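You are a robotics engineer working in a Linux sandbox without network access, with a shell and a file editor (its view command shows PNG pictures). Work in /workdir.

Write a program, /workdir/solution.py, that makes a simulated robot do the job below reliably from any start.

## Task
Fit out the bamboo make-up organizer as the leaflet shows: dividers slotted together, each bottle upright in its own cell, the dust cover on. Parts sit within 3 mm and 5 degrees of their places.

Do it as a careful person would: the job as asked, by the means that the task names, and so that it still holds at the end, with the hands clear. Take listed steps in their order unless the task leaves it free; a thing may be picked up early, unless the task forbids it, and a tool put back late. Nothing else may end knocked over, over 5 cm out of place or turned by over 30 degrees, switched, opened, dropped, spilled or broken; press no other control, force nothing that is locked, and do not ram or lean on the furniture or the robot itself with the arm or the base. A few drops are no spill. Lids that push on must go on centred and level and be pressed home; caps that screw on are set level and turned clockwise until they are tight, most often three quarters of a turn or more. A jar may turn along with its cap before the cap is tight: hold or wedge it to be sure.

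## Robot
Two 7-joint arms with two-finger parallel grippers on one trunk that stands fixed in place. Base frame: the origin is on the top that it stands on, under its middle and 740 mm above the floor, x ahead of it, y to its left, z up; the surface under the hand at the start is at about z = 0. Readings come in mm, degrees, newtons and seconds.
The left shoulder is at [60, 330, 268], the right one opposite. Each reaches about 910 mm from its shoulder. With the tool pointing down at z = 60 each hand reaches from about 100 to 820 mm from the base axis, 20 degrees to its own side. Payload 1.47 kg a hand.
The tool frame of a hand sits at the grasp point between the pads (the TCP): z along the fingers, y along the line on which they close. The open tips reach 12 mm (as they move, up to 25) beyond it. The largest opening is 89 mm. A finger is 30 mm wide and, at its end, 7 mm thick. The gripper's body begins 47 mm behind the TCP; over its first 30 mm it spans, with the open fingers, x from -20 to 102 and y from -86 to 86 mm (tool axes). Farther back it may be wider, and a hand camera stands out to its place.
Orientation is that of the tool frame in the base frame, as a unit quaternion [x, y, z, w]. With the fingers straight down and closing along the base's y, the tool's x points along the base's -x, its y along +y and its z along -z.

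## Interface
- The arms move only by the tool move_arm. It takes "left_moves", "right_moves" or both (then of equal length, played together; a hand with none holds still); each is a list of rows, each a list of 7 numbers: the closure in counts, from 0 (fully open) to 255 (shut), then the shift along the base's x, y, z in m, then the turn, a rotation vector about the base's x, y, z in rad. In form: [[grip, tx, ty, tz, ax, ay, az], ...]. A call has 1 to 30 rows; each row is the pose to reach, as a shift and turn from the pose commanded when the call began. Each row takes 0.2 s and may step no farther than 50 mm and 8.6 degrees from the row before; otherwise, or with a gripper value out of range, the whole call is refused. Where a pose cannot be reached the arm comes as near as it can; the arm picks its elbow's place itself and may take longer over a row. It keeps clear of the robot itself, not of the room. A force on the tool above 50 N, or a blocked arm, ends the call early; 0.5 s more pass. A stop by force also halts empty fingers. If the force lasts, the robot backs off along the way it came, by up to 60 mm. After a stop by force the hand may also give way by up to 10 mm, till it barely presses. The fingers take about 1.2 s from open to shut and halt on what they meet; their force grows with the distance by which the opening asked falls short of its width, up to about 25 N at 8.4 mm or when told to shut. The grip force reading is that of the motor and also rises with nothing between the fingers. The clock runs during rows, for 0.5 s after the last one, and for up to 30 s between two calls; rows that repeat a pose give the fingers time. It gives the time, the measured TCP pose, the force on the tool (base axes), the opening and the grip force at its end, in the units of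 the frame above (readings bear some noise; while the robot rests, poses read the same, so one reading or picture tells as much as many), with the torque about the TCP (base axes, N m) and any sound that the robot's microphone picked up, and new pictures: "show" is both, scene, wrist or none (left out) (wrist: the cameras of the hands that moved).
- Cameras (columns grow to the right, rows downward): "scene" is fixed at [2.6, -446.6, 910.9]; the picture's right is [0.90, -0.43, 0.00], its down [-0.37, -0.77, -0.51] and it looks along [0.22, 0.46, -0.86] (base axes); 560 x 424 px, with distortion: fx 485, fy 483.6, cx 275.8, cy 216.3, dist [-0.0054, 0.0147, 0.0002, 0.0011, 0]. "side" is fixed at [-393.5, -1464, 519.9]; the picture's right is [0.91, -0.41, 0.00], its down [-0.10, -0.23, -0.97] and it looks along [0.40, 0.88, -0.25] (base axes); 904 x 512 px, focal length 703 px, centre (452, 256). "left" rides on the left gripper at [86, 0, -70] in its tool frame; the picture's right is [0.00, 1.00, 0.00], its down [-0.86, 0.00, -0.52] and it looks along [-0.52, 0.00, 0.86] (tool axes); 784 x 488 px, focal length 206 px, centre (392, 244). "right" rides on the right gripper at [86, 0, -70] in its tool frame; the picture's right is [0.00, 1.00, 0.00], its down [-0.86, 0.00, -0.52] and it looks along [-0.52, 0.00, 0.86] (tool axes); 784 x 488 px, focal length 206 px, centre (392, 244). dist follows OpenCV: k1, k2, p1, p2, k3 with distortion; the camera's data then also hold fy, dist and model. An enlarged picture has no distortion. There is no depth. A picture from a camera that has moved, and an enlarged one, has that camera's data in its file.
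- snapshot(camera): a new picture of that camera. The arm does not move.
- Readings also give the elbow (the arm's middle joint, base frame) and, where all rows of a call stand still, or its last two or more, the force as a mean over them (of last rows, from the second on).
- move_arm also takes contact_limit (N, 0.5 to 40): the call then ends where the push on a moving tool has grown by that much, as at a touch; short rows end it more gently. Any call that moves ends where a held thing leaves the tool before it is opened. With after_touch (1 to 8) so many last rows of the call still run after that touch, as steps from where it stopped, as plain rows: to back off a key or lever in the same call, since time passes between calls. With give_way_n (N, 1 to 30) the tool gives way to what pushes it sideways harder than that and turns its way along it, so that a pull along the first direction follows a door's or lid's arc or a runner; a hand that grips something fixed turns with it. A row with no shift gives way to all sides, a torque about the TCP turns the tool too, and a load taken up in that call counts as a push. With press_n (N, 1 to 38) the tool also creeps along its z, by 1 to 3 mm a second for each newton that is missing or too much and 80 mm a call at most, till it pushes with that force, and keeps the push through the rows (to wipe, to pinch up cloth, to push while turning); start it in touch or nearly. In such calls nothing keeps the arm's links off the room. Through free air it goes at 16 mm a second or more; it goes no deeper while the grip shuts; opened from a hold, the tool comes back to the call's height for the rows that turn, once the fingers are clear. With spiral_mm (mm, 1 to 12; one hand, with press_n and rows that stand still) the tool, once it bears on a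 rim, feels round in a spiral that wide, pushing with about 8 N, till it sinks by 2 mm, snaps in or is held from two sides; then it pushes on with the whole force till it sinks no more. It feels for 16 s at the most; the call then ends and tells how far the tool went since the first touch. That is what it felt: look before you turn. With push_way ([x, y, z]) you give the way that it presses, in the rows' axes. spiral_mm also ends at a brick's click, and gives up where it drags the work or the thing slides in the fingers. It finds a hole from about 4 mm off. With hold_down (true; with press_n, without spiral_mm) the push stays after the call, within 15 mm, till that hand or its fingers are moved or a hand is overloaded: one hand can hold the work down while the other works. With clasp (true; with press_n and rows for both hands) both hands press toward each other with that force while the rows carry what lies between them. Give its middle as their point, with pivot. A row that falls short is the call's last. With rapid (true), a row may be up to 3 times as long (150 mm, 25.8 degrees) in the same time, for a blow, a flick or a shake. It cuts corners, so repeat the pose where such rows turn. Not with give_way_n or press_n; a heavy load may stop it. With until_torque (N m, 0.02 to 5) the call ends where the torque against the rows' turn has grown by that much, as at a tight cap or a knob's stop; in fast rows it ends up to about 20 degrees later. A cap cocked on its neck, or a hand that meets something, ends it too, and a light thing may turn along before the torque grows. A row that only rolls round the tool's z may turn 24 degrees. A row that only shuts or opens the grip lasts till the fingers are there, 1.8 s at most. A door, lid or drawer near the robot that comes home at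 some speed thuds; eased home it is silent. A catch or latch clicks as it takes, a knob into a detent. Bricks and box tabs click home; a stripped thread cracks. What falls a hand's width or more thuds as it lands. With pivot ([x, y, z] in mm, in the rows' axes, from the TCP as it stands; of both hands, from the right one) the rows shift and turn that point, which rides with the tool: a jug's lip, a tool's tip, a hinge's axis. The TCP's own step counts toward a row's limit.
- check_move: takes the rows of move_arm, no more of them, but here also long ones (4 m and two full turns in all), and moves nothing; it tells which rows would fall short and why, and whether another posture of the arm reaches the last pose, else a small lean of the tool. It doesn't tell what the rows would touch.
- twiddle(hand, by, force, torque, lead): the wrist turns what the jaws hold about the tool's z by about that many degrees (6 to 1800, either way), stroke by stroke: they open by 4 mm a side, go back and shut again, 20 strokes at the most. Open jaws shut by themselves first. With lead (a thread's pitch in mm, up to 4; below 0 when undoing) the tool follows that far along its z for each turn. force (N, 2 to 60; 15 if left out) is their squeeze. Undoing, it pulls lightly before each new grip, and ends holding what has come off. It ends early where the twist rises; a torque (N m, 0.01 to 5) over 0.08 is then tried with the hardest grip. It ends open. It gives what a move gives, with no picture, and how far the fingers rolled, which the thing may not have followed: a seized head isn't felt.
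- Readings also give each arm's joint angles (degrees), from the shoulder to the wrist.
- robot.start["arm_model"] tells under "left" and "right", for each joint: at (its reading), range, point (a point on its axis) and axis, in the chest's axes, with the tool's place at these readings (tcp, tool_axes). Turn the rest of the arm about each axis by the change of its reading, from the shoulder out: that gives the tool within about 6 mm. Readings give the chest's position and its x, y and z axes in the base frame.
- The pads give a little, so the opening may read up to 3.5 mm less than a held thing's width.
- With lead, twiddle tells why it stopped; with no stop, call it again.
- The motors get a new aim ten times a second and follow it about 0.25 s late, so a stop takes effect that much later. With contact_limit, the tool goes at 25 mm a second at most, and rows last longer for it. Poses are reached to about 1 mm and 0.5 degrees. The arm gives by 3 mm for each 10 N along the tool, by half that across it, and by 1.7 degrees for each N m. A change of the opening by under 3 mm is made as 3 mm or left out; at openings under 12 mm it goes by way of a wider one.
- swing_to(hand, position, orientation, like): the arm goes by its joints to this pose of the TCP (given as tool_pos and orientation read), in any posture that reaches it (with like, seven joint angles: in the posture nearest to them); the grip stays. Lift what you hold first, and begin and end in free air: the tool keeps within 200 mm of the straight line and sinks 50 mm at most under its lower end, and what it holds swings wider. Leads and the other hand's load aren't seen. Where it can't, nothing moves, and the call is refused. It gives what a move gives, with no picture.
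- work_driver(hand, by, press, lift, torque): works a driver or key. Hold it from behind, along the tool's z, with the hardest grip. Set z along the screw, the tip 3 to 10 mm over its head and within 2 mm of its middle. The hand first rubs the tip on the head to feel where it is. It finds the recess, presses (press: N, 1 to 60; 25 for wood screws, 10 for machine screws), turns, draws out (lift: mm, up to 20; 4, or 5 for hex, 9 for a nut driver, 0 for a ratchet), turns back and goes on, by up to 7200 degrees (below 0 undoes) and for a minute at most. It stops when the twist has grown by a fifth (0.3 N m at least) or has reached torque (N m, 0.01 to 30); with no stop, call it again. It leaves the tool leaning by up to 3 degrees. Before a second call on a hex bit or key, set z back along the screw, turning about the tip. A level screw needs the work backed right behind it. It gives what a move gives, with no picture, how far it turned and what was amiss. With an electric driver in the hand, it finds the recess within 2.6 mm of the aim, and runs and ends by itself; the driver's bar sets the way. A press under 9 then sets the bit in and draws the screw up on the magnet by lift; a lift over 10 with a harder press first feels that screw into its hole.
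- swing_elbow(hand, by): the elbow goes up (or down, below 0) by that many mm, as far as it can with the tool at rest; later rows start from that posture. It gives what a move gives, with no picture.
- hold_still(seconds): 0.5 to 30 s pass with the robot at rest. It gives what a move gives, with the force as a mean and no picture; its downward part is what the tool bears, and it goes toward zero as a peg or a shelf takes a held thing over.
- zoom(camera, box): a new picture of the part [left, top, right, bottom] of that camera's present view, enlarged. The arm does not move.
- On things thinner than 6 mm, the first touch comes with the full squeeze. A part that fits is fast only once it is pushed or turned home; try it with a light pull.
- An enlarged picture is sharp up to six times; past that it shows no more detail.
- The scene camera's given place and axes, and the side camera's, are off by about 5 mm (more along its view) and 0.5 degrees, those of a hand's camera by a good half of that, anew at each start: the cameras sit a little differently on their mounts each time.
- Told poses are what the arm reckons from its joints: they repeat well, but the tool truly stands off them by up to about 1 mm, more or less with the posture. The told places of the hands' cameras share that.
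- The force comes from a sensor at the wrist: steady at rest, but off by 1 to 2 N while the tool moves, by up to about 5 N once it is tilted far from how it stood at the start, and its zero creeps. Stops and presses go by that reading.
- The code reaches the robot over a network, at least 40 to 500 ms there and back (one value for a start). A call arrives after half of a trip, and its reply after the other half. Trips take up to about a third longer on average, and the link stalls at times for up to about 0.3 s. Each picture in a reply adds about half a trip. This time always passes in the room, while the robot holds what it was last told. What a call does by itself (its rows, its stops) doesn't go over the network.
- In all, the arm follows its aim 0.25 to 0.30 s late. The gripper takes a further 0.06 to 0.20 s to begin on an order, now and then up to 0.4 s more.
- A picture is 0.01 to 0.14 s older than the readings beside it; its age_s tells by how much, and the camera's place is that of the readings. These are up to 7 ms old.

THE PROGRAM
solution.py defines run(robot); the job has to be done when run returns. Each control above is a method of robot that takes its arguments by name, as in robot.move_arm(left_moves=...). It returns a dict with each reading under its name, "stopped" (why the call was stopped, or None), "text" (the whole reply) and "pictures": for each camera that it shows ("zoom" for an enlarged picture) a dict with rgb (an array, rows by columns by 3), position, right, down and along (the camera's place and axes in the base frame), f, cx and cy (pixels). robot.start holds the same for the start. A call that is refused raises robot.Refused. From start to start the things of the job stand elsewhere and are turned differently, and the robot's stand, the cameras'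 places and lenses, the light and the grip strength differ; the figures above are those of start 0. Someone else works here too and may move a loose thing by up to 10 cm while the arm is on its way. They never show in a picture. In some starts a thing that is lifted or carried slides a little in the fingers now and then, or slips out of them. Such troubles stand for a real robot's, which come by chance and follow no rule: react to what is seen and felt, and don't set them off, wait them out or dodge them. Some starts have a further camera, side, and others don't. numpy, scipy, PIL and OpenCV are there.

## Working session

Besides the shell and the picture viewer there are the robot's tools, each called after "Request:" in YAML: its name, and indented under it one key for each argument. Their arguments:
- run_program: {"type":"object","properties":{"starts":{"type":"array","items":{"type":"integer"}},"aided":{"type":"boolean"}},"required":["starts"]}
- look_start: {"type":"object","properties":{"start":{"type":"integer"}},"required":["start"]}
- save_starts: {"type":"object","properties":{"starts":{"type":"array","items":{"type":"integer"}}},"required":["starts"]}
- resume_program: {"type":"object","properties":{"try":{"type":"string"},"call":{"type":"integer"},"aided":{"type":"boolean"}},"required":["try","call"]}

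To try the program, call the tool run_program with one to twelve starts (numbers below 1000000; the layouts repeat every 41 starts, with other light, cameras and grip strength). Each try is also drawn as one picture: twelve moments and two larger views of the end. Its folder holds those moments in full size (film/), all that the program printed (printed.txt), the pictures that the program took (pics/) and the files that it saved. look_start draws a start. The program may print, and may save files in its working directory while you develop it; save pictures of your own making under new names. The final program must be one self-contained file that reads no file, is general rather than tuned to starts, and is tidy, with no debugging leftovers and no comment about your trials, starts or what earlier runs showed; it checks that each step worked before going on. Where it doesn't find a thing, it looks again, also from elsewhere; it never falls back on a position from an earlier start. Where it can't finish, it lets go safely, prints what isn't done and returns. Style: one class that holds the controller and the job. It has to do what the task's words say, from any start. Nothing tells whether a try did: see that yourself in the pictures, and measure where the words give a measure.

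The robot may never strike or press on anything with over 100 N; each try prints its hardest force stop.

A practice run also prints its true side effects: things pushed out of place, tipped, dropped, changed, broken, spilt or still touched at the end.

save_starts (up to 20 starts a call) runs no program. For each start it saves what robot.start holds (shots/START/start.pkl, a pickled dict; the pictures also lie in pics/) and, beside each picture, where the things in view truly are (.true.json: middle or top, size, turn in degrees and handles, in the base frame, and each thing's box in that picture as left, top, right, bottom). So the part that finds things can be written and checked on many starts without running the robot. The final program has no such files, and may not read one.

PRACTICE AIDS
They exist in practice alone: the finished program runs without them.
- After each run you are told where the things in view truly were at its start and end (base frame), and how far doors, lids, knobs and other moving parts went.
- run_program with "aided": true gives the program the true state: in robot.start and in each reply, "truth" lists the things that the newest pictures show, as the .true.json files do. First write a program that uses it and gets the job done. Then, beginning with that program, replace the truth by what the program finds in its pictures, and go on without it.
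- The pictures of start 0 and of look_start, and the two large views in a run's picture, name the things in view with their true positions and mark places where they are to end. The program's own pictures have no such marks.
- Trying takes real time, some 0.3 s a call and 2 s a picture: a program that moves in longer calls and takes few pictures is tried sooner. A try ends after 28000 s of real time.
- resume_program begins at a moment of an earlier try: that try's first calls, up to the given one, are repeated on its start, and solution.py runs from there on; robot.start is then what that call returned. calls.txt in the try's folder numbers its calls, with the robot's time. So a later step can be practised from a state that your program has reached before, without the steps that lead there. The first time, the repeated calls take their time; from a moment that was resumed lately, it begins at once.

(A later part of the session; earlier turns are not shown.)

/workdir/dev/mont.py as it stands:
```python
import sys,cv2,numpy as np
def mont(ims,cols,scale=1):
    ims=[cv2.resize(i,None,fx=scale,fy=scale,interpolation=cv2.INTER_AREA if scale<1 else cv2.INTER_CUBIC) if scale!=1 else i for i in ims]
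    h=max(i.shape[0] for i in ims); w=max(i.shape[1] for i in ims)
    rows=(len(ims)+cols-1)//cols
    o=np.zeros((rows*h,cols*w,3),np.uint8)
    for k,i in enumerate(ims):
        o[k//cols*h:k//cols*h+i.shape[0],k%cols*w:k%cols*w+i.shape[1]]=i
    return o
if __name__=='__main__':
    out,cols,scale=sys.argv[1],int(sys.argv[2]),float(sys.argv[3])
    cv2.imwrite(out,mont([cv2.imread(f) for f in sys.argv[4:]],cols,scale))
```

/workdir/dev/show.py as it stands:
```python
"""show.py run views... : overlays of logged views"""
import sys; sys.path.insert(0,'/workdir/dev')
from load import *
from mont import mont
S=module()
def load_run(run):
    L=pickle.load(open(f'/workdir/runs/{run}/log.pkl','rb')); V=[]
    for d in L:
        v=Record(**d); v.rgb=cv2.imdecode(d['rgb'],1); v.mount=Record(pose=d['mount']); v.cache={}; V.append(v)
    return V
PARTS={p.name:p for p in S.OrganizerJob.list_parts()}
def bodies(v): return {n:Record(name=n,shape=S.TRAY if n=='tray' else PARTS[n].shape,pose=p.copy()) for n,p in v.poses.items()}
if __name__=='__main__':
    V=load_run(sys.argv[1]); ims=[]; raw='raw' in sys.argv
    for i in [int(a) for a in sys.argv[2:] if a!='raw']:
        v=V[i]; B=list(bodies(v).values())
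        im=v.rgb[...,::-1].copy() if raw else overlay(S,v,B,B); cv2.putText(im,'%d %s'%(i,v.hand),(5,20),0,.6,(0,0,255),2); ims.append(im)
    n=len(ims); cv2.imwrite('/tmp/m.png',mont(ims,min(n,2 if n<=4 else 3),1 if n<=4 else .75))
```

Request:
run_program:
  starts: [43,53,63,46,52,54,60,64]
  aided: true

```text
start 43: the program ran to its end; ended at 1185 s after 833 calls; force stops 0; side effects: none; picture: runs/021_start43/film.png
truly, at the start (base frame, mm): bamboo organizer middle [218.0, 112.0, 19.0], turned 141.0 degrees; long brown divider middle [346.0, 336.0, 23.0], turned -63.0 degrees; short cream divider middle [418.0, 372.0, 23.0], turned -63.0 degrees; long brown divider middle [382.0, 354.0, 23.0], turned -63.0 degrees; short cream divider middle [453.0, 390.0, 23.0], turned -63.0 degrees; brown foundation bottle middle [471.0, -199.0, 37.0], turned -137.0 degrees; beige foundation bottle middle [494.0, -35.0, 37.0], turned -37.0 degrees; cream foundation bottle middle [162.0, -187.0, 37.0], turned -75.0 degrees; purple nail lacquer bottle middle [303.0, -201.0, 35.0], turned 28.0 degrees; red nail lacquer bottle middle [413.0, 118.0, 35.0], turned -31.0 degrees; pink nail lacquer bottle middle [501.0, -294.0, 35.0], turned 63.0 degrees; green serum bottle middle [383.0, -7.0, 39.0], turned 16.0 degrees; orange serum bottle middle [230.0, -74.0, 39.0], turned 62.0 degrees; blue serum bottle middle [384.0, -140.0, 39.0], turned 4.0 degrees; clear dust cover middle [627.0, 404.0, 55.0], turned -119.0 degrees; divider holder middle [400.0, 363.0, 9.0], turned -63.0 degrees
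truly, at the end (base frame, mm): bamboo organizer middle [218.0, 112.0, 19.0], turned 142.0 degrees; long brown divider middle [207.0, 121.0, 23.0], turned -128.0 degrees; short cream divider middle [201.0, 91.0, 23.0], turned 141.0 degrees; long brown divider middle [242.0, 93.0, 23.0], turned -128.0 degrees; short cream divider middle [234.0, 133.0, 23.0], turned 142.0 degrees; brown foundation bottle middle [223.0, 41.0, 45.0], turned -41.0 degrees; beige foundation bottle middle [256.0, 82.0, 45.0], turned -39.0 degrees; cream foundation bottle middle [289.0, 123.0, 45.0], turned -40.0 degrees; purple nail lacquer bottle middle [191.0, 66.0, 43.0], turned 141.0 degrees; red nail lacquer bottle middle [224.0, 106.0, 43.0], turned -39.0 degrees; pink nail lacquer bottle middle [256.0, 150.0, 43.0], turned 141.0 degrees; green serum bottle middle [152.0, 97.0, 47.0], turned -7.0 degrees; orange serum bottle middle [186.0, 139.0, 47.0], turned 72.0 degrees; blue serum bottle middle [218.0, 179.0, 47.0], turned 58.0 degrees; clear dust cover middle [218.0, 113.0, 63.0], turned 142.0 degrees
[ 560|c376|v58] SHORT right None [ -1.44   0.23 -14.83  -0.36  -0.04   0.28] 18.90 [-0.1  
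[ 560|c376|v58] NOT PLACED None 27.82
[ 573|c388|v63] SHORT right None [ -1.61   0.64 -14.89  -0.24  -0.13   0.18] 18.90 [-0.3  
[ 573|c388|v63] NOT PLACED None 27.87
[ 575|c390|v64] PUT BACK cream foundation
[ 700|c488|v80] MOVED green serum bo [452.0, 25.0, 39.0] by 76 tilt 0 yaw 18.00 16.00
END done 14 events 7 worst 1.9 mm 3 deg; bad: [] cpu 72 MB 417

start 53: the program ran to its end; ended at 3881 s after 6521 calls; force stops 0; side effects: none; picture: runs/021_start53/film.png
truly, at the start (base frame, mm): bamboo organizer middle [285.0, 66.0, 19.0], turned 12.0 degrees; long brown divider middle [154.0, 315.0, 23.0], turned -83.0 degrees; short cream divider middle [233.0, 325.0, 23.0], turned -83.0 degrees; long brown divider middle [194.0, 320.0, 23.0], turned -83.0 degrees; short cream divider middle [273.0, 330.0, 23.0], turned -83.0 degrees; brown foundation bottle middle [473.0, -236.0, 37.0], turned 46.0 degrees; beige foundation bottle middle [458.0, -102.0, 37.0], turned -53.0 degrees; cream foundation bottle middle [113.0, -219.0, 37.0], turned -32.0 degrees; purple nail lacquer bottle middle [389.0, -239.0, 35.0], turned -120.0 degrees; red nail lacquer bottle middle [177.0, -170.0, 35.0], turned 61.0 degrees; pink nail lacquer bottle middle [302.0, -168.0, 35.0], turned -128.0 degrees; green serum bottle middle [359.0, -90.0, 39.0], turned 113.0 degrees; orange serum bottle middle [440.0, 134.0, 39.0], turned 69.0 degrees; blue serum bottle middle [246.0, -277.0, 39.0], turned -92.0 degrees; clear dust cover middle [449.0, 298.0, 55.0], turned 4.0 degrees; organizer leaflet middle [628.0, -90.0, 133.0], turned -91.0 degrees
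truly, at the end (base frame, mm): bamboo organizer middle [285.0, 67.0, 19.0], turned 12.0 degrees; long brown divider middle [299.0, 70.0, 23.0], turned 102.0 degrees; short cream divider middle [233.0, 325.0, 23.0], turned -82.0 degrees; long brown divider middle [255.0, 60.0, 23.0], turned -78.0 degrees; short cream divider middle [273.0, 330.0, 23.0], turned -82.0 degrees; brown foundation bottle middle [473.0, -236.0, 37.0], turned 46.0 degrees; beige foundation bottle middle [458.0, -102.0, 37.0], turned -53.0 degrees; cream foundation bottle middle [113.0, -219.0, 37.0], turned -32.0 degrees; purple nail lacquer bottle middle [389.0, -239.0, 35.0], turned -120.0 degrees; red nail lacquer bottle middle [177.0, -170.0, 35.0], turned 61.0 degrees; pink nail lacquer bottle middle [302.0, -168.0, 35.0], turned -128.0 degrees; green serum bottle middle [359.0, -90.0, 39.0], turned 113.0 degrees; orange serum bottle middle [440.0, 134.0, 39.0], turned 69.0 degrees; blue serum bottle middle [246.0, -277.0, 39.0], turned -92.0 degrees; clear dust cover middle [449.0, 298.0, 55.0], turned 4.0 degrees; divider holder middle [214.0, 323.0, 9.0], turned -82.0 degrees
Stopped: no way was found to bring the long divider 2 to its place. Not done: long divider 2, short divider 1, short divider 2, cream foundation, beige foundation, brown foundation, pink lacquer, red lacquer, purple lacquer, blue serum, orange serum, green serum, dust cover
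[ 232|c116|v24] SLIDE long divider 1 [1.88 0.63 2.82] tilt 4 yaw 0.06
[ 232|c116|v24] LOADOFF [2.58 0.69 2.82] yaw -0.11 tilt 4 gap 4.70
[ 238|c120|v26] SLIDE long divider 1 [ 1.9  -0.    2.45] tilt 3 yaw 0.15
[ 257|c135|v26] EASE left 28.6 28.7:-1.8,0.5,4.4 28.7:-1.2,0.4,3.3 28.6:0.9,-0.4,2.7 28.7:
[ 257|c135|v26] NOT PLACED None 36.22
[ 262|c141|v29] SLIDE long divider 1 [2.14 0.52 2.33] tilt 4 yaw -0.37
END done 1 events 610 worst 424.1 mm 94 deg; bad: 12 cpu 257 MB 411

start 63: the program ran to its end; ended at 948 s after 719 calls; force stops 1, the hardest at 102 N; side effects: none; picture: runs/021_start63/film.png
truly, at the start (base frame, mm): bamboo organizer middle [361.0, -145.0, 19.0], turned 47.0 degrees; long brown divider middle [65.0, -147.0, 23.0], turned -48.0 degrees; short cream divider middle [125.0, -93.0, 23.0], turned -48.0 degrees; long brown divider middle [95.0, -120.0, 23.0], turned -48.0 degrees; short cream divider middle [154.0, -66.0, 23.0], turned -48.0 degrees; brown foundation bottle middle [452.0, -310.0, 37.0], turned -137.0 degrees; beige foundation bottle middle [535.0, -290.0, 37.0], turned 73.0 degrees; cream foundation bottle middle [500.0, -64.0, 37.0], turned 132.0 degrees; purple nail lacquer bottle middle [209.0, -334.0, 35.0], turned -95.0 degrees; red nail lacquer bottle middle [501.0, -535.0, 35.0], turned 112.0 degrees; pink nail lacquer bottle middle [393.0, -461.0, 35.0], turned 44.0 degrees; green serum bottle middle [441.0, 10.0, 39.0], turned -150.0 degrees; orange serum bottle middle [581.0, -479.0, 39.0], turned 48.0 degrees; blue serum bottle middle [508.0, -211.0, 39.0], turned 127.0 degrees; clear dust cover middle [332.0, 171.0, 55.0], turned 114.0 degrees; organizer leaflet middle [658.0, 26.0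, 133.0], turned -47.0 degrees
truly, at the end (base frame, mm): bamboo organizer middle [362.0, -146.0, 19.0], turned 47.0 degrees; long brown divider middle [372.0, -135.0, 23.0], turned 137.0 degrees; short cream divider middle [342.0, -128.0, 23.0], turned 47.0 degrees; long brown divider middle [341.0, -168.0, 23.0], turned -43.0 degrees; short cream divider middle [381.0, -164.0, 23.0], turned 47.0 degrees; brown foundation bottle middle [290.0, -144.0, 45.0], turned -132.0 degrees; beige foundation bottle middle [328.0, -181.0, 45.0], turned 47.0 degrees; cream foundation bottle middle [367.0, -218.0, 45.0], turned 47.0 degrees; purple nail lacquer bottle middle [318.0, -115.0, 43.0], turned -133.0 degrees; red nail lacquer bottle middle [356.0, -151.0, 43.0], turned -132.0 degrees; pink nail lacquer bottle middle [395.0, -187.0, 43.0], turned 46.0 degrees; green serum bottle middle [351.0, -80.0, 47.0], turned -155.0 degrees; orange serum bottle middle [389.0, -117.0, 47.0], turned 92.0 degrees; blue serum bottle middle [428.0, -153.0, 47.0], turned 123.0 degrees; clear dust cover middle [362.0, -145.0, 63.0], turned 47.0 degrees
[ 159|c74|v18] MOVED organizer leaf [667.0, 60.0, 133.0] by 35 tilt 0 yaw -50.00 -47.00
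[ 161|c74|v18] SWING left stopped (left hand): the force on the tool passed its limit at 1
[ 163|c75|v18] SWING left None
[ 649|c473|v86] NOT PICKED red lacquer
END done 14 events 4 worst 1.7 mm 1 deg; bad: [] cpu 65 MB 417

start 46: the program ran to its end; ended at 1028 s after 714 calls; force stops 0; side effects: none; picture: runs/021_start46/film.png
truly, at the start (base frame, mm): bamboo organizer middle [471.0, -99.0, 19.0], turned -6.0 degrees; long brown divider middle [214.0, 131.0, 23.0], turned -127.0 degrees; short cream divider middle [278.0, 82.0, 23.0], turned -127.0 degrees; long brown divider middle [246.0, 107.0, 23.0], turned -127.0 degrees; short cream divider middle [310.0, 58.0, 23.0], turned -127.0 degrees; brown foundation bottle middle [119.0, -214.0, 37.0], turned -113.0 degrees; beige foundation bottle middle [392.0, -253.0, 37.0], turned -84.0 degrees; cream foundation bottle middle [511.0, -313.0, 37.0], turned -25.0 degrees; purple nail lacquer bottle middle [279.0, -47.0, 35.0], turned 43.0 degrees; red nail lacquer bottle middle [283.0, -221.0, 35.0], turned 161.0 degrees; pink nail lacquer bottle middle [315.0, -352.0, 35.0], turned 166.0 degrees; green serum bottle middle [135.0, -445.0, 39.0], turned -62.0 degrees; orange serum bottle middle [150.0, -46.0, 39.0], turned -39.0 degrees; blue serum bottle middle [431.0, -357.0, 39.0], turned -153.0 degrees; clear dust cover middle [566.0, 190.0, 55.0], turned 173.0 degrees; organizer leaflet middle [677.0, -270.0, 133.0], turned -90.0 degrees
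truly, at the end (base frame, mm): bamboo organizer middle [472.0, -98.0, 19.0], turned -6.0 degrees; long brown divider middle [487.0, -100.0, 23.0], turned -96.0 degrees; short cream divider middle [475.0, -72.0, 23.0], turned -6.0 degrees; long brown divider middle [442.0, -95.0, 23.0], turned -96.0 degrees; short cream divider middle [470.0, -125.0, 23.0], turned -6.0 degrees; brown foundation bottle middle [430.0, -41.0, 45.0], turned 173.0 degrees; beige foundation bottle middle [423.0, -93.0, 45.0], turned -6.0 degrees; cream foundation bottle middle [419.0, -145.0, 45.0], turned -6.0 degrees; purple nail lacquer bottle middle [470.0, -45.0, 43.0], turned -4.0 degrees; red nail lacquer bottle middle [464.0, -98.0, 43.0], turned 174.0 degrees; pink nail lacquer bottle middle [459.0, -149.0, 43.0], turned 175.0 degrees; green serum bottle middle [518.0, -49.0, 47.0], turned -69.0 degrees; orange serum bottle middle [513.0, -103.0, 47.0], turned -88.0 degrees; blue serum bottle middle [507.0, -155.0, 47.0], turned -112.0 degrees; clear dust cover middle [473.0, -99.0, 63.0], turned 174.0 degrees

END done 14 events 0 worst 1.5 mm 2 deg; bad: [] cpu 66 MB 406

start 52: the program ran to its end; ended at 969 s after 729 calls; force stops 0; side effects: none; picture: runs/021_start52/film.png
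truly, at the start (base frame, mm): bamboo organizer middle [226.0, -46.0, 19.0], turned -160.0 degrees; long brown divider middle [245.0, 183.0, 23.0], turned -70.0 degrees; short cream divider middle [321.0, 210.0, 23.0], turned -70.0 degrees; long brown divider middle [283.0, 196.0, 23.0], turned -70.0 degrees; short cream divider middle [358.0, 223.0, 23.0], turned -70.0 degrees; brown foundation bottle middle [51.0, -221.0, 37.0], turned -9.0 degrees; beige foundation bottle middle [379.0, -212.0, 37.0], turned -160.0 degrees; cream foundation bottle middle [286.0, -224.0, 37.0], turned -113.0 degrees; purple nail lacquer bottle middle [236.0, -415.0, 35.0], turned 24.0 degrees; red nail lacquer bottle middle [425.0, -29.0, 35.0], turned -81.0 degrees; pink nail lacquer bottle middle [223.0, -265.0, 35.0], turned -129.0 degrees; green serum bottle middle [377.0, -311.0, 39.0], turned -165.0 degrees; orange serum bottle middle [186.0, -334.0, 39.0], turned 98.0 degrees; blue serum bottle middle [142.0, -404.0, 39.0], turned 148.0 degrees; clear dust cover middle [539.0, 226.0, 55.0], turned -63.0 degrees; divider holder middle [302.0, 203.0, 9.0], turned -70.0 degrees
truly, at the end (base frame, mm): bamboo organizer middle [225.0, -46.0, 19.0], turned -160.0 degrees; long brown divider middle [211.0, -51.0, 23.0], turned -70.0 degrees; short cream divider middle [234.0, -71.0, 23.0], turned -159.0 degrees; long brown divider middle [253.0, -35.0, 23.0], turned -70.0 degrees; short cream divider middle [215.0, -22.0, 23.0], turned -159.0 degrees; brown foundation bottle middle [289.0, -77.0, 45.0], turned 21.0 degrees; beige foundation bottle middle [271.0, -29.0, 45.0], turned -160.0 degrees; cream foundation bottle middle [253.0, 20.0, 45.0], turned -161.0 degrees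; purple nail lacquer bottle middle [250.0, -93.0, 43.0], turned 21.0 degrees; red nail lacquer bottle middle [233.0, -43.0, 43.0], turned -160.0 degrees; pink nail lacquer bottle middle [215.0, 7.0, 43.0], turned -160.0 degrees; green serum bottle middle [205.0, -111.0, 47.0], turned -102.0 degrees; orange serum bottle middle [187.0, -60.0, 47.0], turned 158.0 degrees; blue serum bottle middle [167.0, -11.0, 47.0], turned -107.0 degrees; clear dust cover middle [225.0, -47.0, 63.0], turned -160.0 degrees
[ 210|c104|v24] LOADOFF [-4.99  0.9  -0.38] yaw 0.07 tilt 0 gap 4.70
END done 14 events 1 worst 2.1 mm 1 deg; bad: [] cpu 70 MB 423

start 54: the program ran to its end; ended at 1332 s after 825 calls; force stops 0; side effects: none; picture: runs/021_start54/film.png
truly, at the start (base frame, mm): bamboo organizer middle [284.0, -6.0, 19.0], turned -137.0 degrees; long brown divider middle [174.0, 250.0, 23.0], turned -79.0 degrees; short cream divider middle [252.0, 266.0, 23.0], turned -79.0 degrees; long brown divider middle [213.0, 258.0, 23.0], turned -79.0 degrees; short cream divider middle [292.0, 274.0, 23.0], turned -79.0 degrees; brown foundation bottle middle [534.0, 59.0, 37.0], turned 107.0 degrees; beige foundation bottle middle [283.0, -215.0, 37.0], turned -98.0 degrees; cream foundation bottle middle [499.0, -13.0, 37.0], turned -17.0 degrees; purple nail lacquer bottle middle [455.0, -197.0, 35.0], turned 40.0 degrees; red nail lacquer bottle middle [502.0, -86.0, 35.0], turned 135.0 degrees; pink nail lacquer bottle middle [437.0, -281.0, 35.0], turned 77.0 degrees; green serum bottle middle [162.0, -368.0, 39.0], turned -146.0 degrees; orange serum bottle middle [53.0, -141.0, 39.0], turned 131.0 degrees; blue serum bottle middle [359.0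, -206.0, 39.0], turned 106.0 degrees; clear dust cover middle [503.0, 280.0, 55.0], turned -85.0 degrees; divider holder middle [233.0, 262.0, 9.0], turned -79.0 degrees
truly, at the end (base frame, mm): bamboo organizer middle [284.0, -6.0, 19.0], turned -137.0 degrees; long brown divider middle [273.0, -16.0, 23.0], turned -47.0 degrees; short cream divider middle [302.0, -26.0, 23.0], turned -137.0 degrees; long brown divider middle [307.0, 14.0, 23.0], turned -47.0 degrees; short cream divider middle [266.0, 13.0, 23.0], turned -137.0 degrees; brown foundation bottle middle [356.0, -12.0, 45.0], turned 43.0 degrees; beige foundation bottle middle [320.0, 27.0, 45.0], turned -137.0 degrees; cream foundation bottle middle [284.0, 66.0, 45.0], turned 42.0 degrees; purple nail lacquer bottle middle [326.0, -40.0, 43.0], turned 42.0 degrees; red nail lacquer bottle middle [290.0, -1.0, 43.0], turned -137.0 degrees; pink nail lacquer bottle middle [254.0, 39.0, 43.0], turned 43.0 degrees; green serum bottle middle [289.0, -73.0, 47.0], turned -60.0 degrees; orange serum bottle middle [254.0, -34.0, 47.0], turned 82.0 degrees; blue serum bottle middle [218.0, 5.0, 47.0], turned 145.0 degrees; clear dust cover middle [284.0, -7.0, 63.0], turned -137.0 degrees
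[ 415|c226|v42] LOADOFF [4.68 0.17 0.14] yaw 0.20 tilt 0 gap 4.80
[ 438|c241|v42] EASE left 29.0 29.5:-1.0,0.8,3.0 29.4:0.8,0.2,2.9 29.7:-0.4,0.3,1.6 29.0:-
[ 438|c241|v42] NOT PLACED None 37.05
[ 473|c267|v47] EASE left 27.9 28.1:-1.2,1.3,4.5 28.4:-1.0,0.0,3.5 28.3:1.1,0.2,3.0 28.7:-
[ 473|c267|v47] NOT PLACED None 35.98
[ 475|c269|v48] PUT BACK short divider 1
END done 14 events 7 worst 1.2 mm 1 deg; bad: [] cpu 72 MB 421

start 60: the program ran to its end; ended at 644 s after 444 calls; force stops 0; side effects: none; picture: runs/021_start60/film.png
truly, at the start (base frame, mm): bamboo organizer middle [371.0, 41.0, 19.0], turned -84.0 degrees; long brown divider middle [197.0, 237.0, 23.0], turned -98.0 degrees; short cream divider middle [276.0, 225.0, 23.0], turned -98.0 degrees; long brown divider middle [237.0, 231.0, 23.0], turned -98.0 degrees; short cream divider middle [316.0, 220.0, 23.0], turned -98.0 degrees; brown foundation bottle middle [281.0, -344.0, 37.0], turned 8.0 degrees; beige foundation bottle middle [492.0, -173.0, 37.0], turned 88.0 degrees; cream foundation bottle middle [337.0, -355.0, 37.0], turned -101.0 degrees; purple nail lacquer bottle middle [338.0, -430.0, 35.0], turned -153.0 degrees; red nail lacquer bottle middle [267.0, -225.0, 35.0], turned -7.0 degrees; pink nail lacquer bottle middle [470.0, -103.0, 35.0], turned -177.0 degrees; green serum bottle middle [274.0, -119.0, 39.0], turned 42.0 degrees; orange serum bottle middle [78.0, -215.0, 39.0], turned -30.0 degrees; blue serum bottle middle [396.0, -128.0, 39.0], turned -18.0 degrees; clear dust cover middle [568.0, 306.0, 55.0], turned 35.0 degrees; divider holder middle [257.0, 228.0, 9.0], turned -98.0 degrees
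truly, at the end (base frame, mm): bamboo organizer middle [372.0, 41.0, 19.0], turned -85.0 degrees; long brown divider middle [373.0, 26.0, 23.0], turned 6.0 degrees; short cream divider middle [398.0, 43.0, 23.0], turned -85.0 degrees; long brown divider middle [369.0, 71.0, 23.0], turned 6.0 degrees; short cream divider middle [346.0, 38.0, 23.0], turned -85.0 degrees; brown foundation bottle middle [258.0, -270.0, 12.0], turned -51.0 degrees; beige foundation bottle middle [368.0, 89.0, 45.0], turned 95.0 degrees; cream foundation bottle middle [315.0, 85.0, 45.0], turned -85.0 degrees; purple nail lacquer bottle middle [338.0, -430.0, 35.0], turned -153.0 degrees; red nail lacquer bottle middle [268.0, -224.0, 35.0], turned -6.0 degrees; pink nail lacquer bottle middle [470.0, -103.0, 35.0], turned -177.0 degrees; green serum bottle middle [274.0, -119.0, 39.0], turned 42.0 degrees; orange serum bottle middle [78.0, -215.0, 39.0], turned -30.0 degrees; blue serum bottle middle [328.0, -92.0, 39.0], turned -25.0 degrees; clear dust cover middle [568.0, 306.0, 55.0], turned 35.0 degrees
Stopped: no way was found to bring the brown foundation to its place. Not done: brown foundation, pink lacquer, red lacquer, purple lacquer, blue serum, orange serum, green serum, dust cover
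[ 416|c280|v50] SLIDE short divider 2 [-0.45 -0.51  3.18] tilt 2 yaw -0.27
[ 422|c284|v52] SLIDE short divider 2 [-0.52 -0.88  3.15] tilt 2 yaw 0.32
[ 460|c317|v52] EASE left 4.3 4.5:-0.5,0.5,1.8 4.1:-1.9,1.6,4.6 3.9:-1.0,0.3,4.0 4.1:0.1,-
[ 528|c374|v66] MOVED blue serum bot [328.0, -92.0, 39.0] by 77 tilt 0 yaw -25.00 -18.00
[ 589|c419|v76] LOSE brown foundation [ 280.77 -343.25   90.4 ] {'name': 'brown foundation
[ 589|c419|v76] DROP right stopped in row 5 (right hand): the held thing left the tool; th
END done 6 events 6 worst 491.3 mm 90 deg; bad: 8 cpu 69 MB 417

start 64: the program ran to its end; ended at 1069 s after 851 calls; force stops 0; side effects: none; picture: runs/021_start64/film.png
truly, at the start (base frame, mm): bamboo organizer middle [319.0, 144.0, 19.0], turned -99.0 degrees; long brown divider middle [175.0, 323.0, 23.0], turned -73.0 degrees; short cream divider middle [252.0, 346.0, 23.0], turned -73.0 degrees; long brown divider middle [213.0, 335.0, 23.0], turned -73.0 degrees; short cream divider middle [290.0, 358.0, 23.0], turned -73.0 degrees; brown foundation bottle middle [132.0, -237.0, 37.0], turned 42.0 degrees; beige foundation bottle middle [213.0, -164.0, 37.0], turned -144.0 degrees; cream foundation bottle middle [286.0, -171.0, 37.0], turned 57.0 degrees; purple nail lacquer bottle middle [374.0, -278.0, 35.0], turned -76.0 degrees; red nail lacquer bottle middle [252.0, 8.0, 35.0], turned -54.0 degrees; pink nail lacquer bottle middle [512.0, 67.0, 35.0], turned -53.0 degrees; green serum bottle middle [528.0, 218.0, 39.0], turned 95.0 degrees; orange serum bottle middle [526.0, -52.0, 39.0], turned 178.0 degrees; blue serum bottle middle [381.0, -50.0, 39.0], turned 114.0 degrees; clear dust cover middle [491.0, 365.0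, 55.0], turned 79.0 degrees; divider holder middle [232.0, 341.0, 9.0], turned -73.0 degrees
truly, at the end (base frame, mm): bamboo organizer middle [319.0, 143.0, 19.0], turned -99.0 degrees; long brown divider middle [317.0, 129.0, 23.0], turned -9.0 degrees; short cream divider middle [345.0, 139.0, 23.0], turned -99.0 degrees; long brown divider middle [323.0, 173.0, 23.0], turned -9.0 degrees; short cream divider middle [293.0, 147.0, 23.0], turned -99.0 degrees; brown foundation bottle middle [379.0, 183.0, 45.0], turned 81.0 degrees; beige foundation bottle middle [327.0, 191.0, 45.0], turned -99.0 degrees; cream foundation bottle middle [274.0, 199.0, 45.0], turned 81.0 degrees; purple nail lacquer bottle middle [372.0, 143.0, 43.0], turned -99.0 degrees; red nail lacquer bottle middle [321.0, 151.0, 43.0], turned -98.0 degrees; pink nail lacquer bottle middle [268.0, 158.0, 43.0], turned -98.0 degrees; green serum bottle middle [365.0, 95.0, 47.0], turned 93.0 degrees; orange serum bottle middle [313.0, 103.0, 47.0], turned -141.0 degrees; blue serum bottle middle [261.0, 111.0, 47.0], turned 143.0 degrees; clear dust cover middle [320.0, 143.0, 63.0], turned 81.0 degrees
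[ 340|c241|v42] EASE left 26.7 29.9:-0.2,0.0,1.3 29.4:-1.6,1.0,4.4 29.4:0.9,-0.1,3.0 29.4:
[ 340|c241|v42] NOT PLACED None 34.74
[ 539|c425|v75] LOSE brown foundation [ 131.83 -236.84    0.  ] {'name': 'brown foundation
[ 602|c457|v79] LOSE brown foundation [ 132.44 -236.87   -0.  ] {'name': 'brown foundation
[ 674|c495|v85] NOT PLACED None 99.96
[ 989|c768|v148] NOT PLACED None 46.97
END done 14 events 8 worst 1.2 mm 1 deg; bad: [] cpu 81 MB 421
```

```bash
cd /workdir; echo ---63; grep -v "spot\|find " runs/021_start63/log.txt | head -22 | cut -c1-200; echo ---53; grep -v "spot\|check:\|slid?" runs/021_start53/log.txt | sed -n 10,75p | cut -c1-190
```

```text
---63
[  87|c50|v13] calibrate right 4 3 0.97 [ 2.09  2.9  -2.05 -0.19 -0.1  -0.15]
[ 122|c68|v17] calibrate left 4 3 0.96 [ 3.17  2.45 -4.03 -0.02 -0.01  0.15]
[ 156|c71|v18] recheck cream foundation 0.85 [ 0.45 -0.2  -0.01]
[ 156|c71|v18] tone 93.61685 80.545044
[ 159|c74|v18] MOVED organizer leaf [667.0, 60.0, 133.0] by 35 tilt 0 yaw -50.00 -47.00
[ 161|c74|v18] SWING left stopped (left hand): the force on the tool passed its limit at 102 N (the readings are from after the stop); the commanded pose is now the measured one
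[ 163|c75|v18] SWING left None
[ 170|c80|v19] recheck beige foundation 0.76 [0.22 0.4  2.5 ]
[ 170|c80|v19] tone 63.702187 47.51587
[ 172|c83|v20] recheck brown foundation 0.59 [ 0.03 -0.13  2.05]
[ 172|c83|v20] tone 50.063618 15.283203
[ 172|c83|v20] stock {'tray': (361, -145, 46), 'long divider 1': (95, -120, -48), 'long divider 2': (65, -147, -48), 'short divider 1': (154, -66, -48), 'short divider 2': (125, -93, -48), 'cream foun
[ 179|c89|v21] recheck long divider 1 0.63 [ 0.76 -0.1  -0.12]
[ 191|c96|v22] recheck long divider 1 0.61 [0.11 0.1  0.07]
[ 193|c97|v22] grip 4.80 [ 61. -33.  29. 179.  28.  34. 110.]
[ 199|c101|v23] tray 0.83 0.97 [-0.08 -0.38  0.02]
[ 199|c102|v24]   slid? 0.03 [-2.49 -0.1   3.62 -0.07  4.37 -0.03]
[ 199|c102|v24] load 0.54 [-0.76 -0.1  -0.07 -0.09  0.25 -0.03]
[ 199|c102|v24]   true load [-0.32  0.36 -0.93] yaw -0.45 tilt 0 gap 4.80
[ 204|c105|v25] tray 0.82 0.99 [-0.08  0.14 -0.02]
[ 204|c106|v26]   slid? 0.04 [-1.42  0.08  4.12  0.07  4.06 -0.04]
[ 204|c106|v26] load 0.57 [ 0.43  0.07 -0.02  0.01  0.07 -0.01]
---53
[ 131|c68|v17] find cream foundation 0.76 [ 113.07 -219.12    0.      0.      0.    149.01]
[ 131|c68|v17] find beige foundation 0.75 [ 459.2  -101.51   -0.     -0.      0.    127.3 ]
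[ 131|c68|v17] find brown foundation 0.67 [ 473.36 -236.87   -0.     -0.     -0.     43.58]
[ 131|c68|v17] find dust cover 0.77 [448.91 299.38  -0.    -0.     0.     3.58]
[ 182|c77|v18] recheck cream foundation 0.83 [-0.32  0.09 -0.64]
[ 182|c77|v18] tone 72.71752 56.555176
[ 186|c80|v19] recheck beige foundation 0.74 [-0.65  1.48 -0.85]
[ 186|c80|v19] tone 69.96336 60.559082
[ 189|c83|v20] recheck brown foundation 0.67 [0.21 0.34 2.05]
[ 189|c83|v20] tone 52.34616 31.576538
[ 189|c83|v20] stock {'tray': (286, 67, 12), 'long divider 1': (194, 321, -82), 'long divider 2': (154, 315, -82), 'short divider 1': (273, 331, -82), 'short divider 2': (233, 326, -82), 'cr
[ 212|c103|v21] recheck long divider 1 0.66 [-0.51  0.28 -0.05]
[ 224|c110|v22] recheck long divider 1 0.51 [ 0.79 -0.1   0.03]
[ 226|c111|v22] grip 4.70 [-109.   35.  143.  176.  -40.   61.  -11.]
[ 232|c115|v23] tray 0.79 0.99 [ 0.04 -0.25 -0.01]
[ 232|c116|v24] load 0.51 [-0.79 -0.19 -0.08 -0.02  0.12 -0.18]
[ 232|c116|v24] SLIDE long divider 1 [1.88 0.63 2.82] tilt 4 yaw 0.06
[ 232|c116|v24] LOADOFF [2.58 0.69 2.82] yaw -0.11 tilt 4 gap 4.70
[ 238|c119|v25] tray 0.76 0.90 [-0.04 -0.2  -0.09]
[ 238|c120|v26] load 0.55 [ 0.26  0.36 -0.1   0.01  0.15 -0.03]
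[ 238|c120|v26] SLIDE long divider 1 [ 1.9  -0.    2.45] tilt 3 yaw 0.15
[ 238|c120|v26]   true load [ 2.21 -0.33  2.44] yaw -0.05 tilt 3 gap 4.70
[ 257|c135|v26] EASE left 28.6 28.7:-1.8,0.5,4.4 28.7:-1.2,0.4,3.3 28.6:0.9,-0.4,2.7 28.7:-0.7,0.3,1.4 28.7:-1.3,0.6,3.6 28.7:-1.0,0.5,3.4
[ 257|c135|v26] NOT PLACED None 36.22
[ 259|c137|v27] tray 0.78 0.99 [-0.06  1.05 -0.07]
[ 262|c140|v28] tray 0.78 0.99 [-0.53  0.04  0.03]
[ 262|c141|v29] load 0.54 [ 0.01 -0.04 -0.    0.05  0.02  0.32]
[ 262|c141|v29] SLIDE long divider 1 [2.14 0.52 2.33] tilt 4 yaw -0.37
[ 262|c141|v29]   true load [2.43 0.5  2.31] yaw -0.25 tilt 4 gap 4.70
[ 267|c144|v30] tray 0.78 0.88 [ 0.56 -0.01 -0.06]
[ 267|c145|v31] load 0.49 [ 0.11 -0.15 -0.02  0.02  0.02 -0.1 ]
[ 267|c145|v31] SLIDE long divider 1 [2.17 0.1  2.74] tilt 4 yaw -0.36
[ 267|c145|v31] LOADOFF [2.33 0.18 2.72] yaw -0.33 tilt 4 gap 4.70
[ 300|c171|v31] EASE left 13.6 32.9:1.0,0.8,0.7 28.6:-1.1,-0.1,3.5 28.6:0.9,1.2,3.0 28.6:0.2,1.0,3.1 27.3:-0.8,0.3,1.1 25.7:-2.6,0.2,2.4 14.8:0.1,0.2,2.5 13.7:-0.0,0.1,3.5 13.6:0.3,0.2,3.2
[ 300|c171|v31] NOT PLACED None 22.10
[ 302|c173|v32] tray 0.79 0.99 [-0.8  -0.29  0.2 ]
[ 302|c173|v32] PUT BACK long divider 1
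[ 332|c194|v32] EASE left 3.5 5.3:0.2,-0.2,1.5 5.0:0.3,0.1,2.4 4.0:0.8,0.1,4.8 3.9:1.0,0.3,4.6 4.0:0.8,0.0,3.8 4.0:0.7,-0.1,3.7 4.5:-1.4,-0.6,1.9 3.6:-0.0,0.1,4.2
[ 342|c204|v33] recheck long divider 1 0.68 [-0.97 -0.05  0.1 ]
[ 354|c211|v34] recheck long divider 1 0.64 [2.56 0.13 0.04]
[ 356|c212|v34] grip 5.00 [-109.   31.  145.  175.  -41.   68.  -10.]
[ 362|c216|v35] tray 0.78 0.99 [ 0.37 -0.44  0.01]
[ 362|c217|v36] load 0.70 [ 2.99 -0.21  0.02 -0.06  0.06 -0.1 ]
[ 362|c217|v36] SLIDE long divider 1 [ 3.26 -0.01  2.6 ] tilt 1 yaw -0.27
[ 362|c217|v36]   true load [0.23 0.18 2.59] yaw -0.39 tilt 1 gap 4.70
[ 367|c220|v37] tray 0.78 0.99 [-0.28  0.16  0.01]
[ 367|c221|v38] load 0.72 [-0.17  0.21 -0.01 -0.03 -0.05 -0.03]
[ 367|c221|v38] SLIDE long divider 1 [3.3  0.46 1.52] tilt 1 yaw 0.20
[ 367|c221|v38]   true load [0.47 0.42 1.51] yaw 0.04 tilt 1 gap 4.70
[ 404|c251|v38] ease left 1.4 2.9:0.4,-0.3,2.0 1.8:0.6,-0.4,3.2 1.8:0.5,-0.4,3.3 2.1:-0.1,-0.3,1.3 1.5:-0.3,-0.1,4.1 1.5:-1.0,0.0,5.4 1.4:-2.0,0.2,6.5
[ 411|c256|v39] tray 0.74 0.98 [ 0.33  0.68 -0.18]
[ 411|c257|v40] seated 0.61 [ 0.9  -0.11  1.49  0.49 -0.01 -0.1 ]
[ 441|c275|v41] recheck long divider 2 0.57 [-0.67  0.44  0.04]
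[ 448|c278|v42] recheck long divider 2 0.57 [ 0.03 -0.21 -0.06]
[ 451|c279|v42] grip 4.70 [-87.  29. 138. 172. -34.  67.   1.]
[ 462|c284|v43] tray 0.72 0.97 [-0.63  0.12  0.11]
[ 462|c285|v44] load 0.67 [ 0.52  0.18 -0.05  0.07  0.01  0.08]
[ 462|c285|v44]   true load [ 0.13 -0.12 -0.05] yaw 0.30 tilt 1 gap 4.70
[ 468|c288|v45] tray 0.73 0.98 [-0.14 -0.3  -0.02]
[ 468|c289|v46] load 0.57 [ 0.05 -0.17  0.03 -0.03 -0.15 -0.14]
[ 468|c289|v46]   true load [ 0.16 -0.45  0.37] yaw -0.10 tilt 0 gap 4.70
[ 507|c320|v46] ease left -0.0 -0.0:1.5,-0.3,5.3
[ 511|c322|v46] SHORT left None [ 0.37 -0.86 57.04 -0.22 -0.1   0.06] 14.00 [-1.9  0.9 -0.4]
[ 519|c338|v46] NOT SEATED long divider 2
[ 536|c369|v46] SHORT left None [ 62.58   0.18 101.1   -0.     0.     0.  ] 14.00 [-1.9  0.9 -0.5]
[ 537|c370|v46] SHORT left None [ 62.58   0.18 101.1   -0.     0.     0.  ] 14.00 [-1.8  1.  -0.4]
```

```bash
cd /workdir && grep -A8 "c322|" runs/021_start53/log.txt | cut -c1-210; grep "check:" runs/021_start53/log.txt | sed 's/.*check: //; s/row [0-9]*: //; s/; short.*//' | sort | uniq -c | sort -rn | head -6; grep "plan \|grip" runs/021_start53/log.txt | cut -c1-150 | head; echo --- 43; grep -B8 -A3 "c376|" runs/021_start43/log.txt | cut -c1-180 | grep -v "slid\|true"; echo --- 60; grep -A14 "c419|" runs/021_start60/log.txt | cut -c1-210 | tail -15; echo --- 64; grep -B3 -A2 "LOSE\|NOT PL" runs/021_start64/log.txt | grep -v "slid?" | cut -c1-170
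```

```text
[ 511|c322|v46] SHORT left None [ 0.37 -0.86 57.04 -0.22 -0.1   0.06] 14.00 [-1.9  0.9 -0.4]
[ 511|c323|v46]   check: left (row 1: the arm would meet the robot's body; short by 15.0 mm and 0.0 degrees; another posture of th
[ 519|c338|v46] NOT SEATED long divider 2
[ 536|c369|v46] SHORT left None [ 62.58   0.18 101.1   -0.     0.     0.  ] 14.00 [-1.9  0.9 -0.5]
[ 537|c370|v46] SHORT left None [ 62.58   0.18 101.1   -0.     0.     0.  ] 14.00 [-1.8  1.  -0.4]
[ 538|c371|v46] SHORT left None [ 62.58   0.18 101.1   -0.     0.     0.  ] 14.00 [-1.7  1.  -0.4]
[ 553|c402|v46] SHORT left None [ 62.58   0.18 101.1   -0.     0.     0.  ] 14.00 [-1.8  0.9 -0.5]
[ 554|c403|v46] SHORT left None [ 62.58   0.18 101.1   -0.     0.     0.  ] 14.00 [-1.8  0.9 -0.5]
[ 555|c404|v46] SHORT left None [ 62.58   0.18 101.1   -0.     0.     0.  ] 14.00 [-1.8  0.9 -0.6]
     11 left (the arm would meet the robot's body
      4 right (the arm would meet the robot's body
[ 199|c99|v20] plan long divider 1 left spot 55.37 tilt -22.00 rolls -36.93 -16.65 room 13.50 9.48
[ 226|c111|v22] grip 4.70 [-109.   35.  143.  176.  -40.   61.  -11.]
[ 338|c201|v32] plan long divider 1 left spot 13.25 tilt -32.00 rolls -36.62 -16.70 room 13.24 12.50
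[ 356|c212|v34] grip 5.00 [-109.   31.  145.  175.  -41.   68.  -10.]
[ 428|c271|v40] plan long divider 2 left spot 59.25 tilt -32.00 rolls -22.84 122.10 room 6.67 6.49
[ 451|c279|v42] grip 4.70 [-87.  29. 138. 172. -34.  67.   1.]
--- 43
[ 550|c369|v55] tray 0.72 0.99 [ 0.6   0.38 -0.05]
[ 550|c370|v56] load 0.80 [ 0.28 -0.48 -0.04 -0.41 -0.37  0.14]
[ 556|c373|v57] tray 0.73 0.99 [-0.17  0.06  0.  ]
[ 556|c374|v58] load 0.76 [-0.52 -0.02 -0.08 -0.07  0.01 -0.03]
[ 560|c376|v58] SHORT right None [ -1.44   0.23 -14.83  -0.36  -0.04   0.28] 18.90 [-0.1  0.1 -0.8]
[ 560|c376|v58] NOT PLACED None 27.82
[ 562|c378|v59] tray 0.71 1.00 [ 0.21 -0.09 -0.03]
[ 564|c381|v60] tray 0.71 0.98 [-0.34  0.13  0.05]
--- 60
[ 589|c419|v76] LOSE brown foundation [ 280.77 -343.25   90.4 ] {'name': 'brown foundation bottle', 'centre': [258.0, -270.0, 13.0], 'size': [24.0, 39.0, 74.0], 'yaw': 126.0, 'tilt': 89, 'foot_top_z': [0.0, 26.
[ 589|c419|v76] DROP right stopped in row 5 (right hand): the held thing left the tool; the commanded pose is now the measured one [-0.68 -0.39  9.6   0.02  0.11  0.  ] 0.00 [0.3 0.2 0.2]
[ 592|c422|v77] spot [0.11 0.22 0.36 0.34 0.3  0.25 0.39 0.26 0.27]
[ 592|c422|v77] find brown foundation 0.39 [ 282.02 -306.76   19.5    29.23 -110.65 -110.65]
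[ 598|c425|v78] spot [0.09 0.   0.38 0.38 0.27 0.32 0.39 0.27 0.37]
[ 598|c425|v78] find brown foundation 0.39 [ 281.47 -306.35   19.5    29.32 -110.59 -110.59]
[ 606|c428|v79] spot [0.06 0.34 0.31 0.31 0.45 0.29 0.48 0.37 0.34 0.39]
[ 606|c428|v79] find brown foundation 0.48 [ 286.18 -295.39   12.    -99.5    43.29   99.5 ]
[ 617|c432|v80] spot [0.02 0.38 0.24 0.38 0.43 0.42 0.46 0.34 0.48 0.45]
[ 617|c432|v80] find brown foundation 0.48 [ 268.87 -303.81   19.5    28.72 -111.01 -111.01]
[ 627|c436|v81] spot [0.05 0.33 0.22 0.41 0.56 0.25 0.4  0.45 0.25 0.41]
[ 627|c436|v81] find brown foundation 0.56 [ 280.72 -300.08   12.    -93.2    49.98   93.2 ]
[ 632|c439|v82] recheck brown foundation 0.47 [ 0.    1.49 -0.  ]
[ 644|c444|v82] end worst 491.3 mm 90 deg; bad: 8
--- 64
[ 322|c224|v42] load 0.67 [-0.59  0.29 -0.02  0.14  0.03 -0.03]
[ 322|c224|v42]   true load [ 1.95 -0.37 -0.58] yaw 0.03 tilt 0 gap 4.80
[ 340|c241|v42] EASE left 26.7 29.9:-0.2,0.0,1.3 29.4:-1.6,1.0,4.4 29.4:0.9,-0.1,3.0 29.4:0.6,-0.1,3.0 29.4:0.5,-0.1,3.2 28.8:-1.7,-0.0,2.0 27.9:-3.0,0.4,4.3
[ 340|c241|v42] NOT PLACED None 34.74
[ 342|c243|v43] tray 0.72 0.99 [0.21 0.26 0.03]
[ 343|c246|v44] tray 0.74 0.99 [ 0.04 -0.01  0.  ]
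--
[ 526|c416|v73] plan brown foundation left spot 4.68 tilt 22.00 rolls 9.97 -19.44 room 17.69 13.39
[ 531|c419|v74] recheck brown foundation 0.71 [ 0.4  -0.69 -2.09]
[ 539|c425|v75] recheck brown foundation 0.44 [-0.97 -0.34 -1.22]
[ 539|c425|v75] LOSE brown foundation [ 131.83 -236.84    0.  ] {'name': 'brown foundation bottle', 'centre': [132.0, -237.0, 37.0], 'size': [24.0, 39.0, 74.0], 'yaw': 42
[ 539|c425|v75] not gripped None
[ 565|c437|v76] spot [0.69 0.7  0.45 0.32 0.57 0.31 0.4  0.43 0.41 0.34]
--
[ 579|c447|v77] plan brown foundation left spot 4.68 tilt 22.00 rolls 6.84 -19.44 room 14.43 13.39
[ 596|c453|v78] recheck brown foundation 0.71 [ 1.3  -1.03 -0.28]
[ 602|c457|v79] recheck brown foundation 0.44 [-1.32  0.26 -0.45]
[ 602|c457|v79] LOSE brown foundation [ 132.44 -236.87   -0.  ] {'name': 'brown foundation bottle', 'centre': [132.0, -237.0, 37.0], 'size': [24.0, 39.0, 74.0], 'yaw': 42
[ 602|c457|v79] not gripped None
[ 631|c469|v80] spot [0.72 0.72 0.44 0.33 0.54 0.41 0.31 0.4  0.38 0.28]
--
[ 674|c495|v85] load 0.35 [-0.24  0.48 -0.16 -0.6   1.17  1.64]
[ 674|c495|v85]   true load [ 0.65 -0.19  0.22] yaw -2.18 tilt 1 gap 18.70
[ 674|c495|v85] NOT PLACED None 99.96
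[ 676|c497|v86] tray 0.64 0.99 [-0.1   0.03  0.01]
[ 677|c500|v87] tray 0.66 0.97 [-0.06  0.2   0.03]
--
[ 989|c768|v148] load 0.35 [-1.08 -0.21  0.05 -0.27 -0.23  0.19]
[ 989|c768|v148]   true load [ 0.61 -1.09  0.45] yaw -0.32 tilt 1 gap 24.10
[ 989|c768|v148] NOT PLACED None 46.97
[ 992|c770|v149] tray 0.62 0.97 [-0.2   0.18  0.01]
[ 993|c773|v150] tray 0.62 0.92 [ 0.03  0.02 -0.01]
--
[1043|c828|v159] plan dust cover left spot 0.00 tilt 0.00 rolls -2.55 -2.93 room 14.48 15.97
[1046|c831|v160] recheck dust cover 0.47 [ 1.53 -0.58  0.  ]
[1053|c837|v161] recheck dust cover 0.40 [ 0.48  0.36 -0.39]
[1053|c837|v161] LOSE dust cover [316.31 143.87   7.52] {'name': 'clear dust cover', 'centre': [320.0, 143.0, 63.0], 'size': [150.0, 174.0, 109.0], 'yaw': 81.0, 'tilt': 0
[1053|c837|v161] not gripped None
[1058|c842|v162] spot [0.77 0.49 0.29 0.29 0.32]
```

```bash
cd /workdir && grep -A22 "c773|" runs/021_start64/log.txt | grep -v "slid?\|hook" | cut -c1-170; tail -5 runs/021_start64/log.txt | cut -c1-170; python3 dev/show.py 021_start60 77 78 80 82 raw
```

```text
[ 993|c773|v150] tray 0.62 0.92 [ 0.03  0.02 -0.01]
[ 993|c774|v151] load 0.46 [-0.36  0.15  0.08  0.12  0.37 -0.11]
[ 993|c774|v151]   true load [ 0.01 -0.44 -0.81] yaw -0.89 tilt 1 gap 24.10
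[ 998|c777|v152] tray 0.50 0.96 [-0.25 -0.08  0.03]
[ 998|c778|v153] load 0.42 [-0.2  -0.11  0.06 -0.23 -0.53 -0.16]
[ 998|c778|v153]   true load [ 0.97 -1.35  0.43] yaw -1.02 tilt 1 gap 24.10
[1034|c813|v153] ease left 1.2 15.3:1.5,0.1,-0.3 2.6:-0.8,-0.8,1.7 1.8:-1.6,-1.1,3.5 1.7:-0.8,-0.3,2.5 1.2:-1.9,-1.1,4.0
[1037|c816|v154] tray 0.54 0.90 [ 0.21  0.17 -0.06]
[1037|c817|v155] seated 0.54 [ 0.78  4.2   1.    1.13 -0.42 -0.4 ]
[1039|c820|v156] tray 0.65 0.96 [ 0.27 -0.04  0.  ]
[1039|c821|v157] seated 0.52 [ 1.81  6.44  0.54  2.26  0.16 -0.15]
[1042|c824|v158] tray 0.60 0.94 [-0.5   0.19 -0.02]
[1042|c825|v159] seated 0.51 [-1.05  3.88 -0.48  0.73 -0.42 -0.15]
[1042|c825|v159] NOT SEATED dust cover
[1043|c828|v159] plan dust cover left spot 0.00 tilt 0.00 rolls -2.55 -2.93 room 14.48 15.97
[1046|c831|v160] recheck dust cover 0.47 [ 1.53 -0.58  0.  ]
[1053|c837|v161] recheck dust cover 0.40 [ 0.48  0.36 -0.39]
[1058|c842|v162] find dust cover 0.77 [320.29 142.4    8.     0.     0.    80.98]
[1060|c845|v163] recheck dust cover 0.59 [-0.03  0.37  0.06]
[1060|c846|v164] tray 0.48 0.78 [ 0.1  -0.31 -0.04]
[1060|c847|v165] seated 0.62 [ 0.07 -0.28 -0.78  0.2  -0.22  0.11]
[1069|c851|v165] end worst 1.2 mm 1 deg; bad: []
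```

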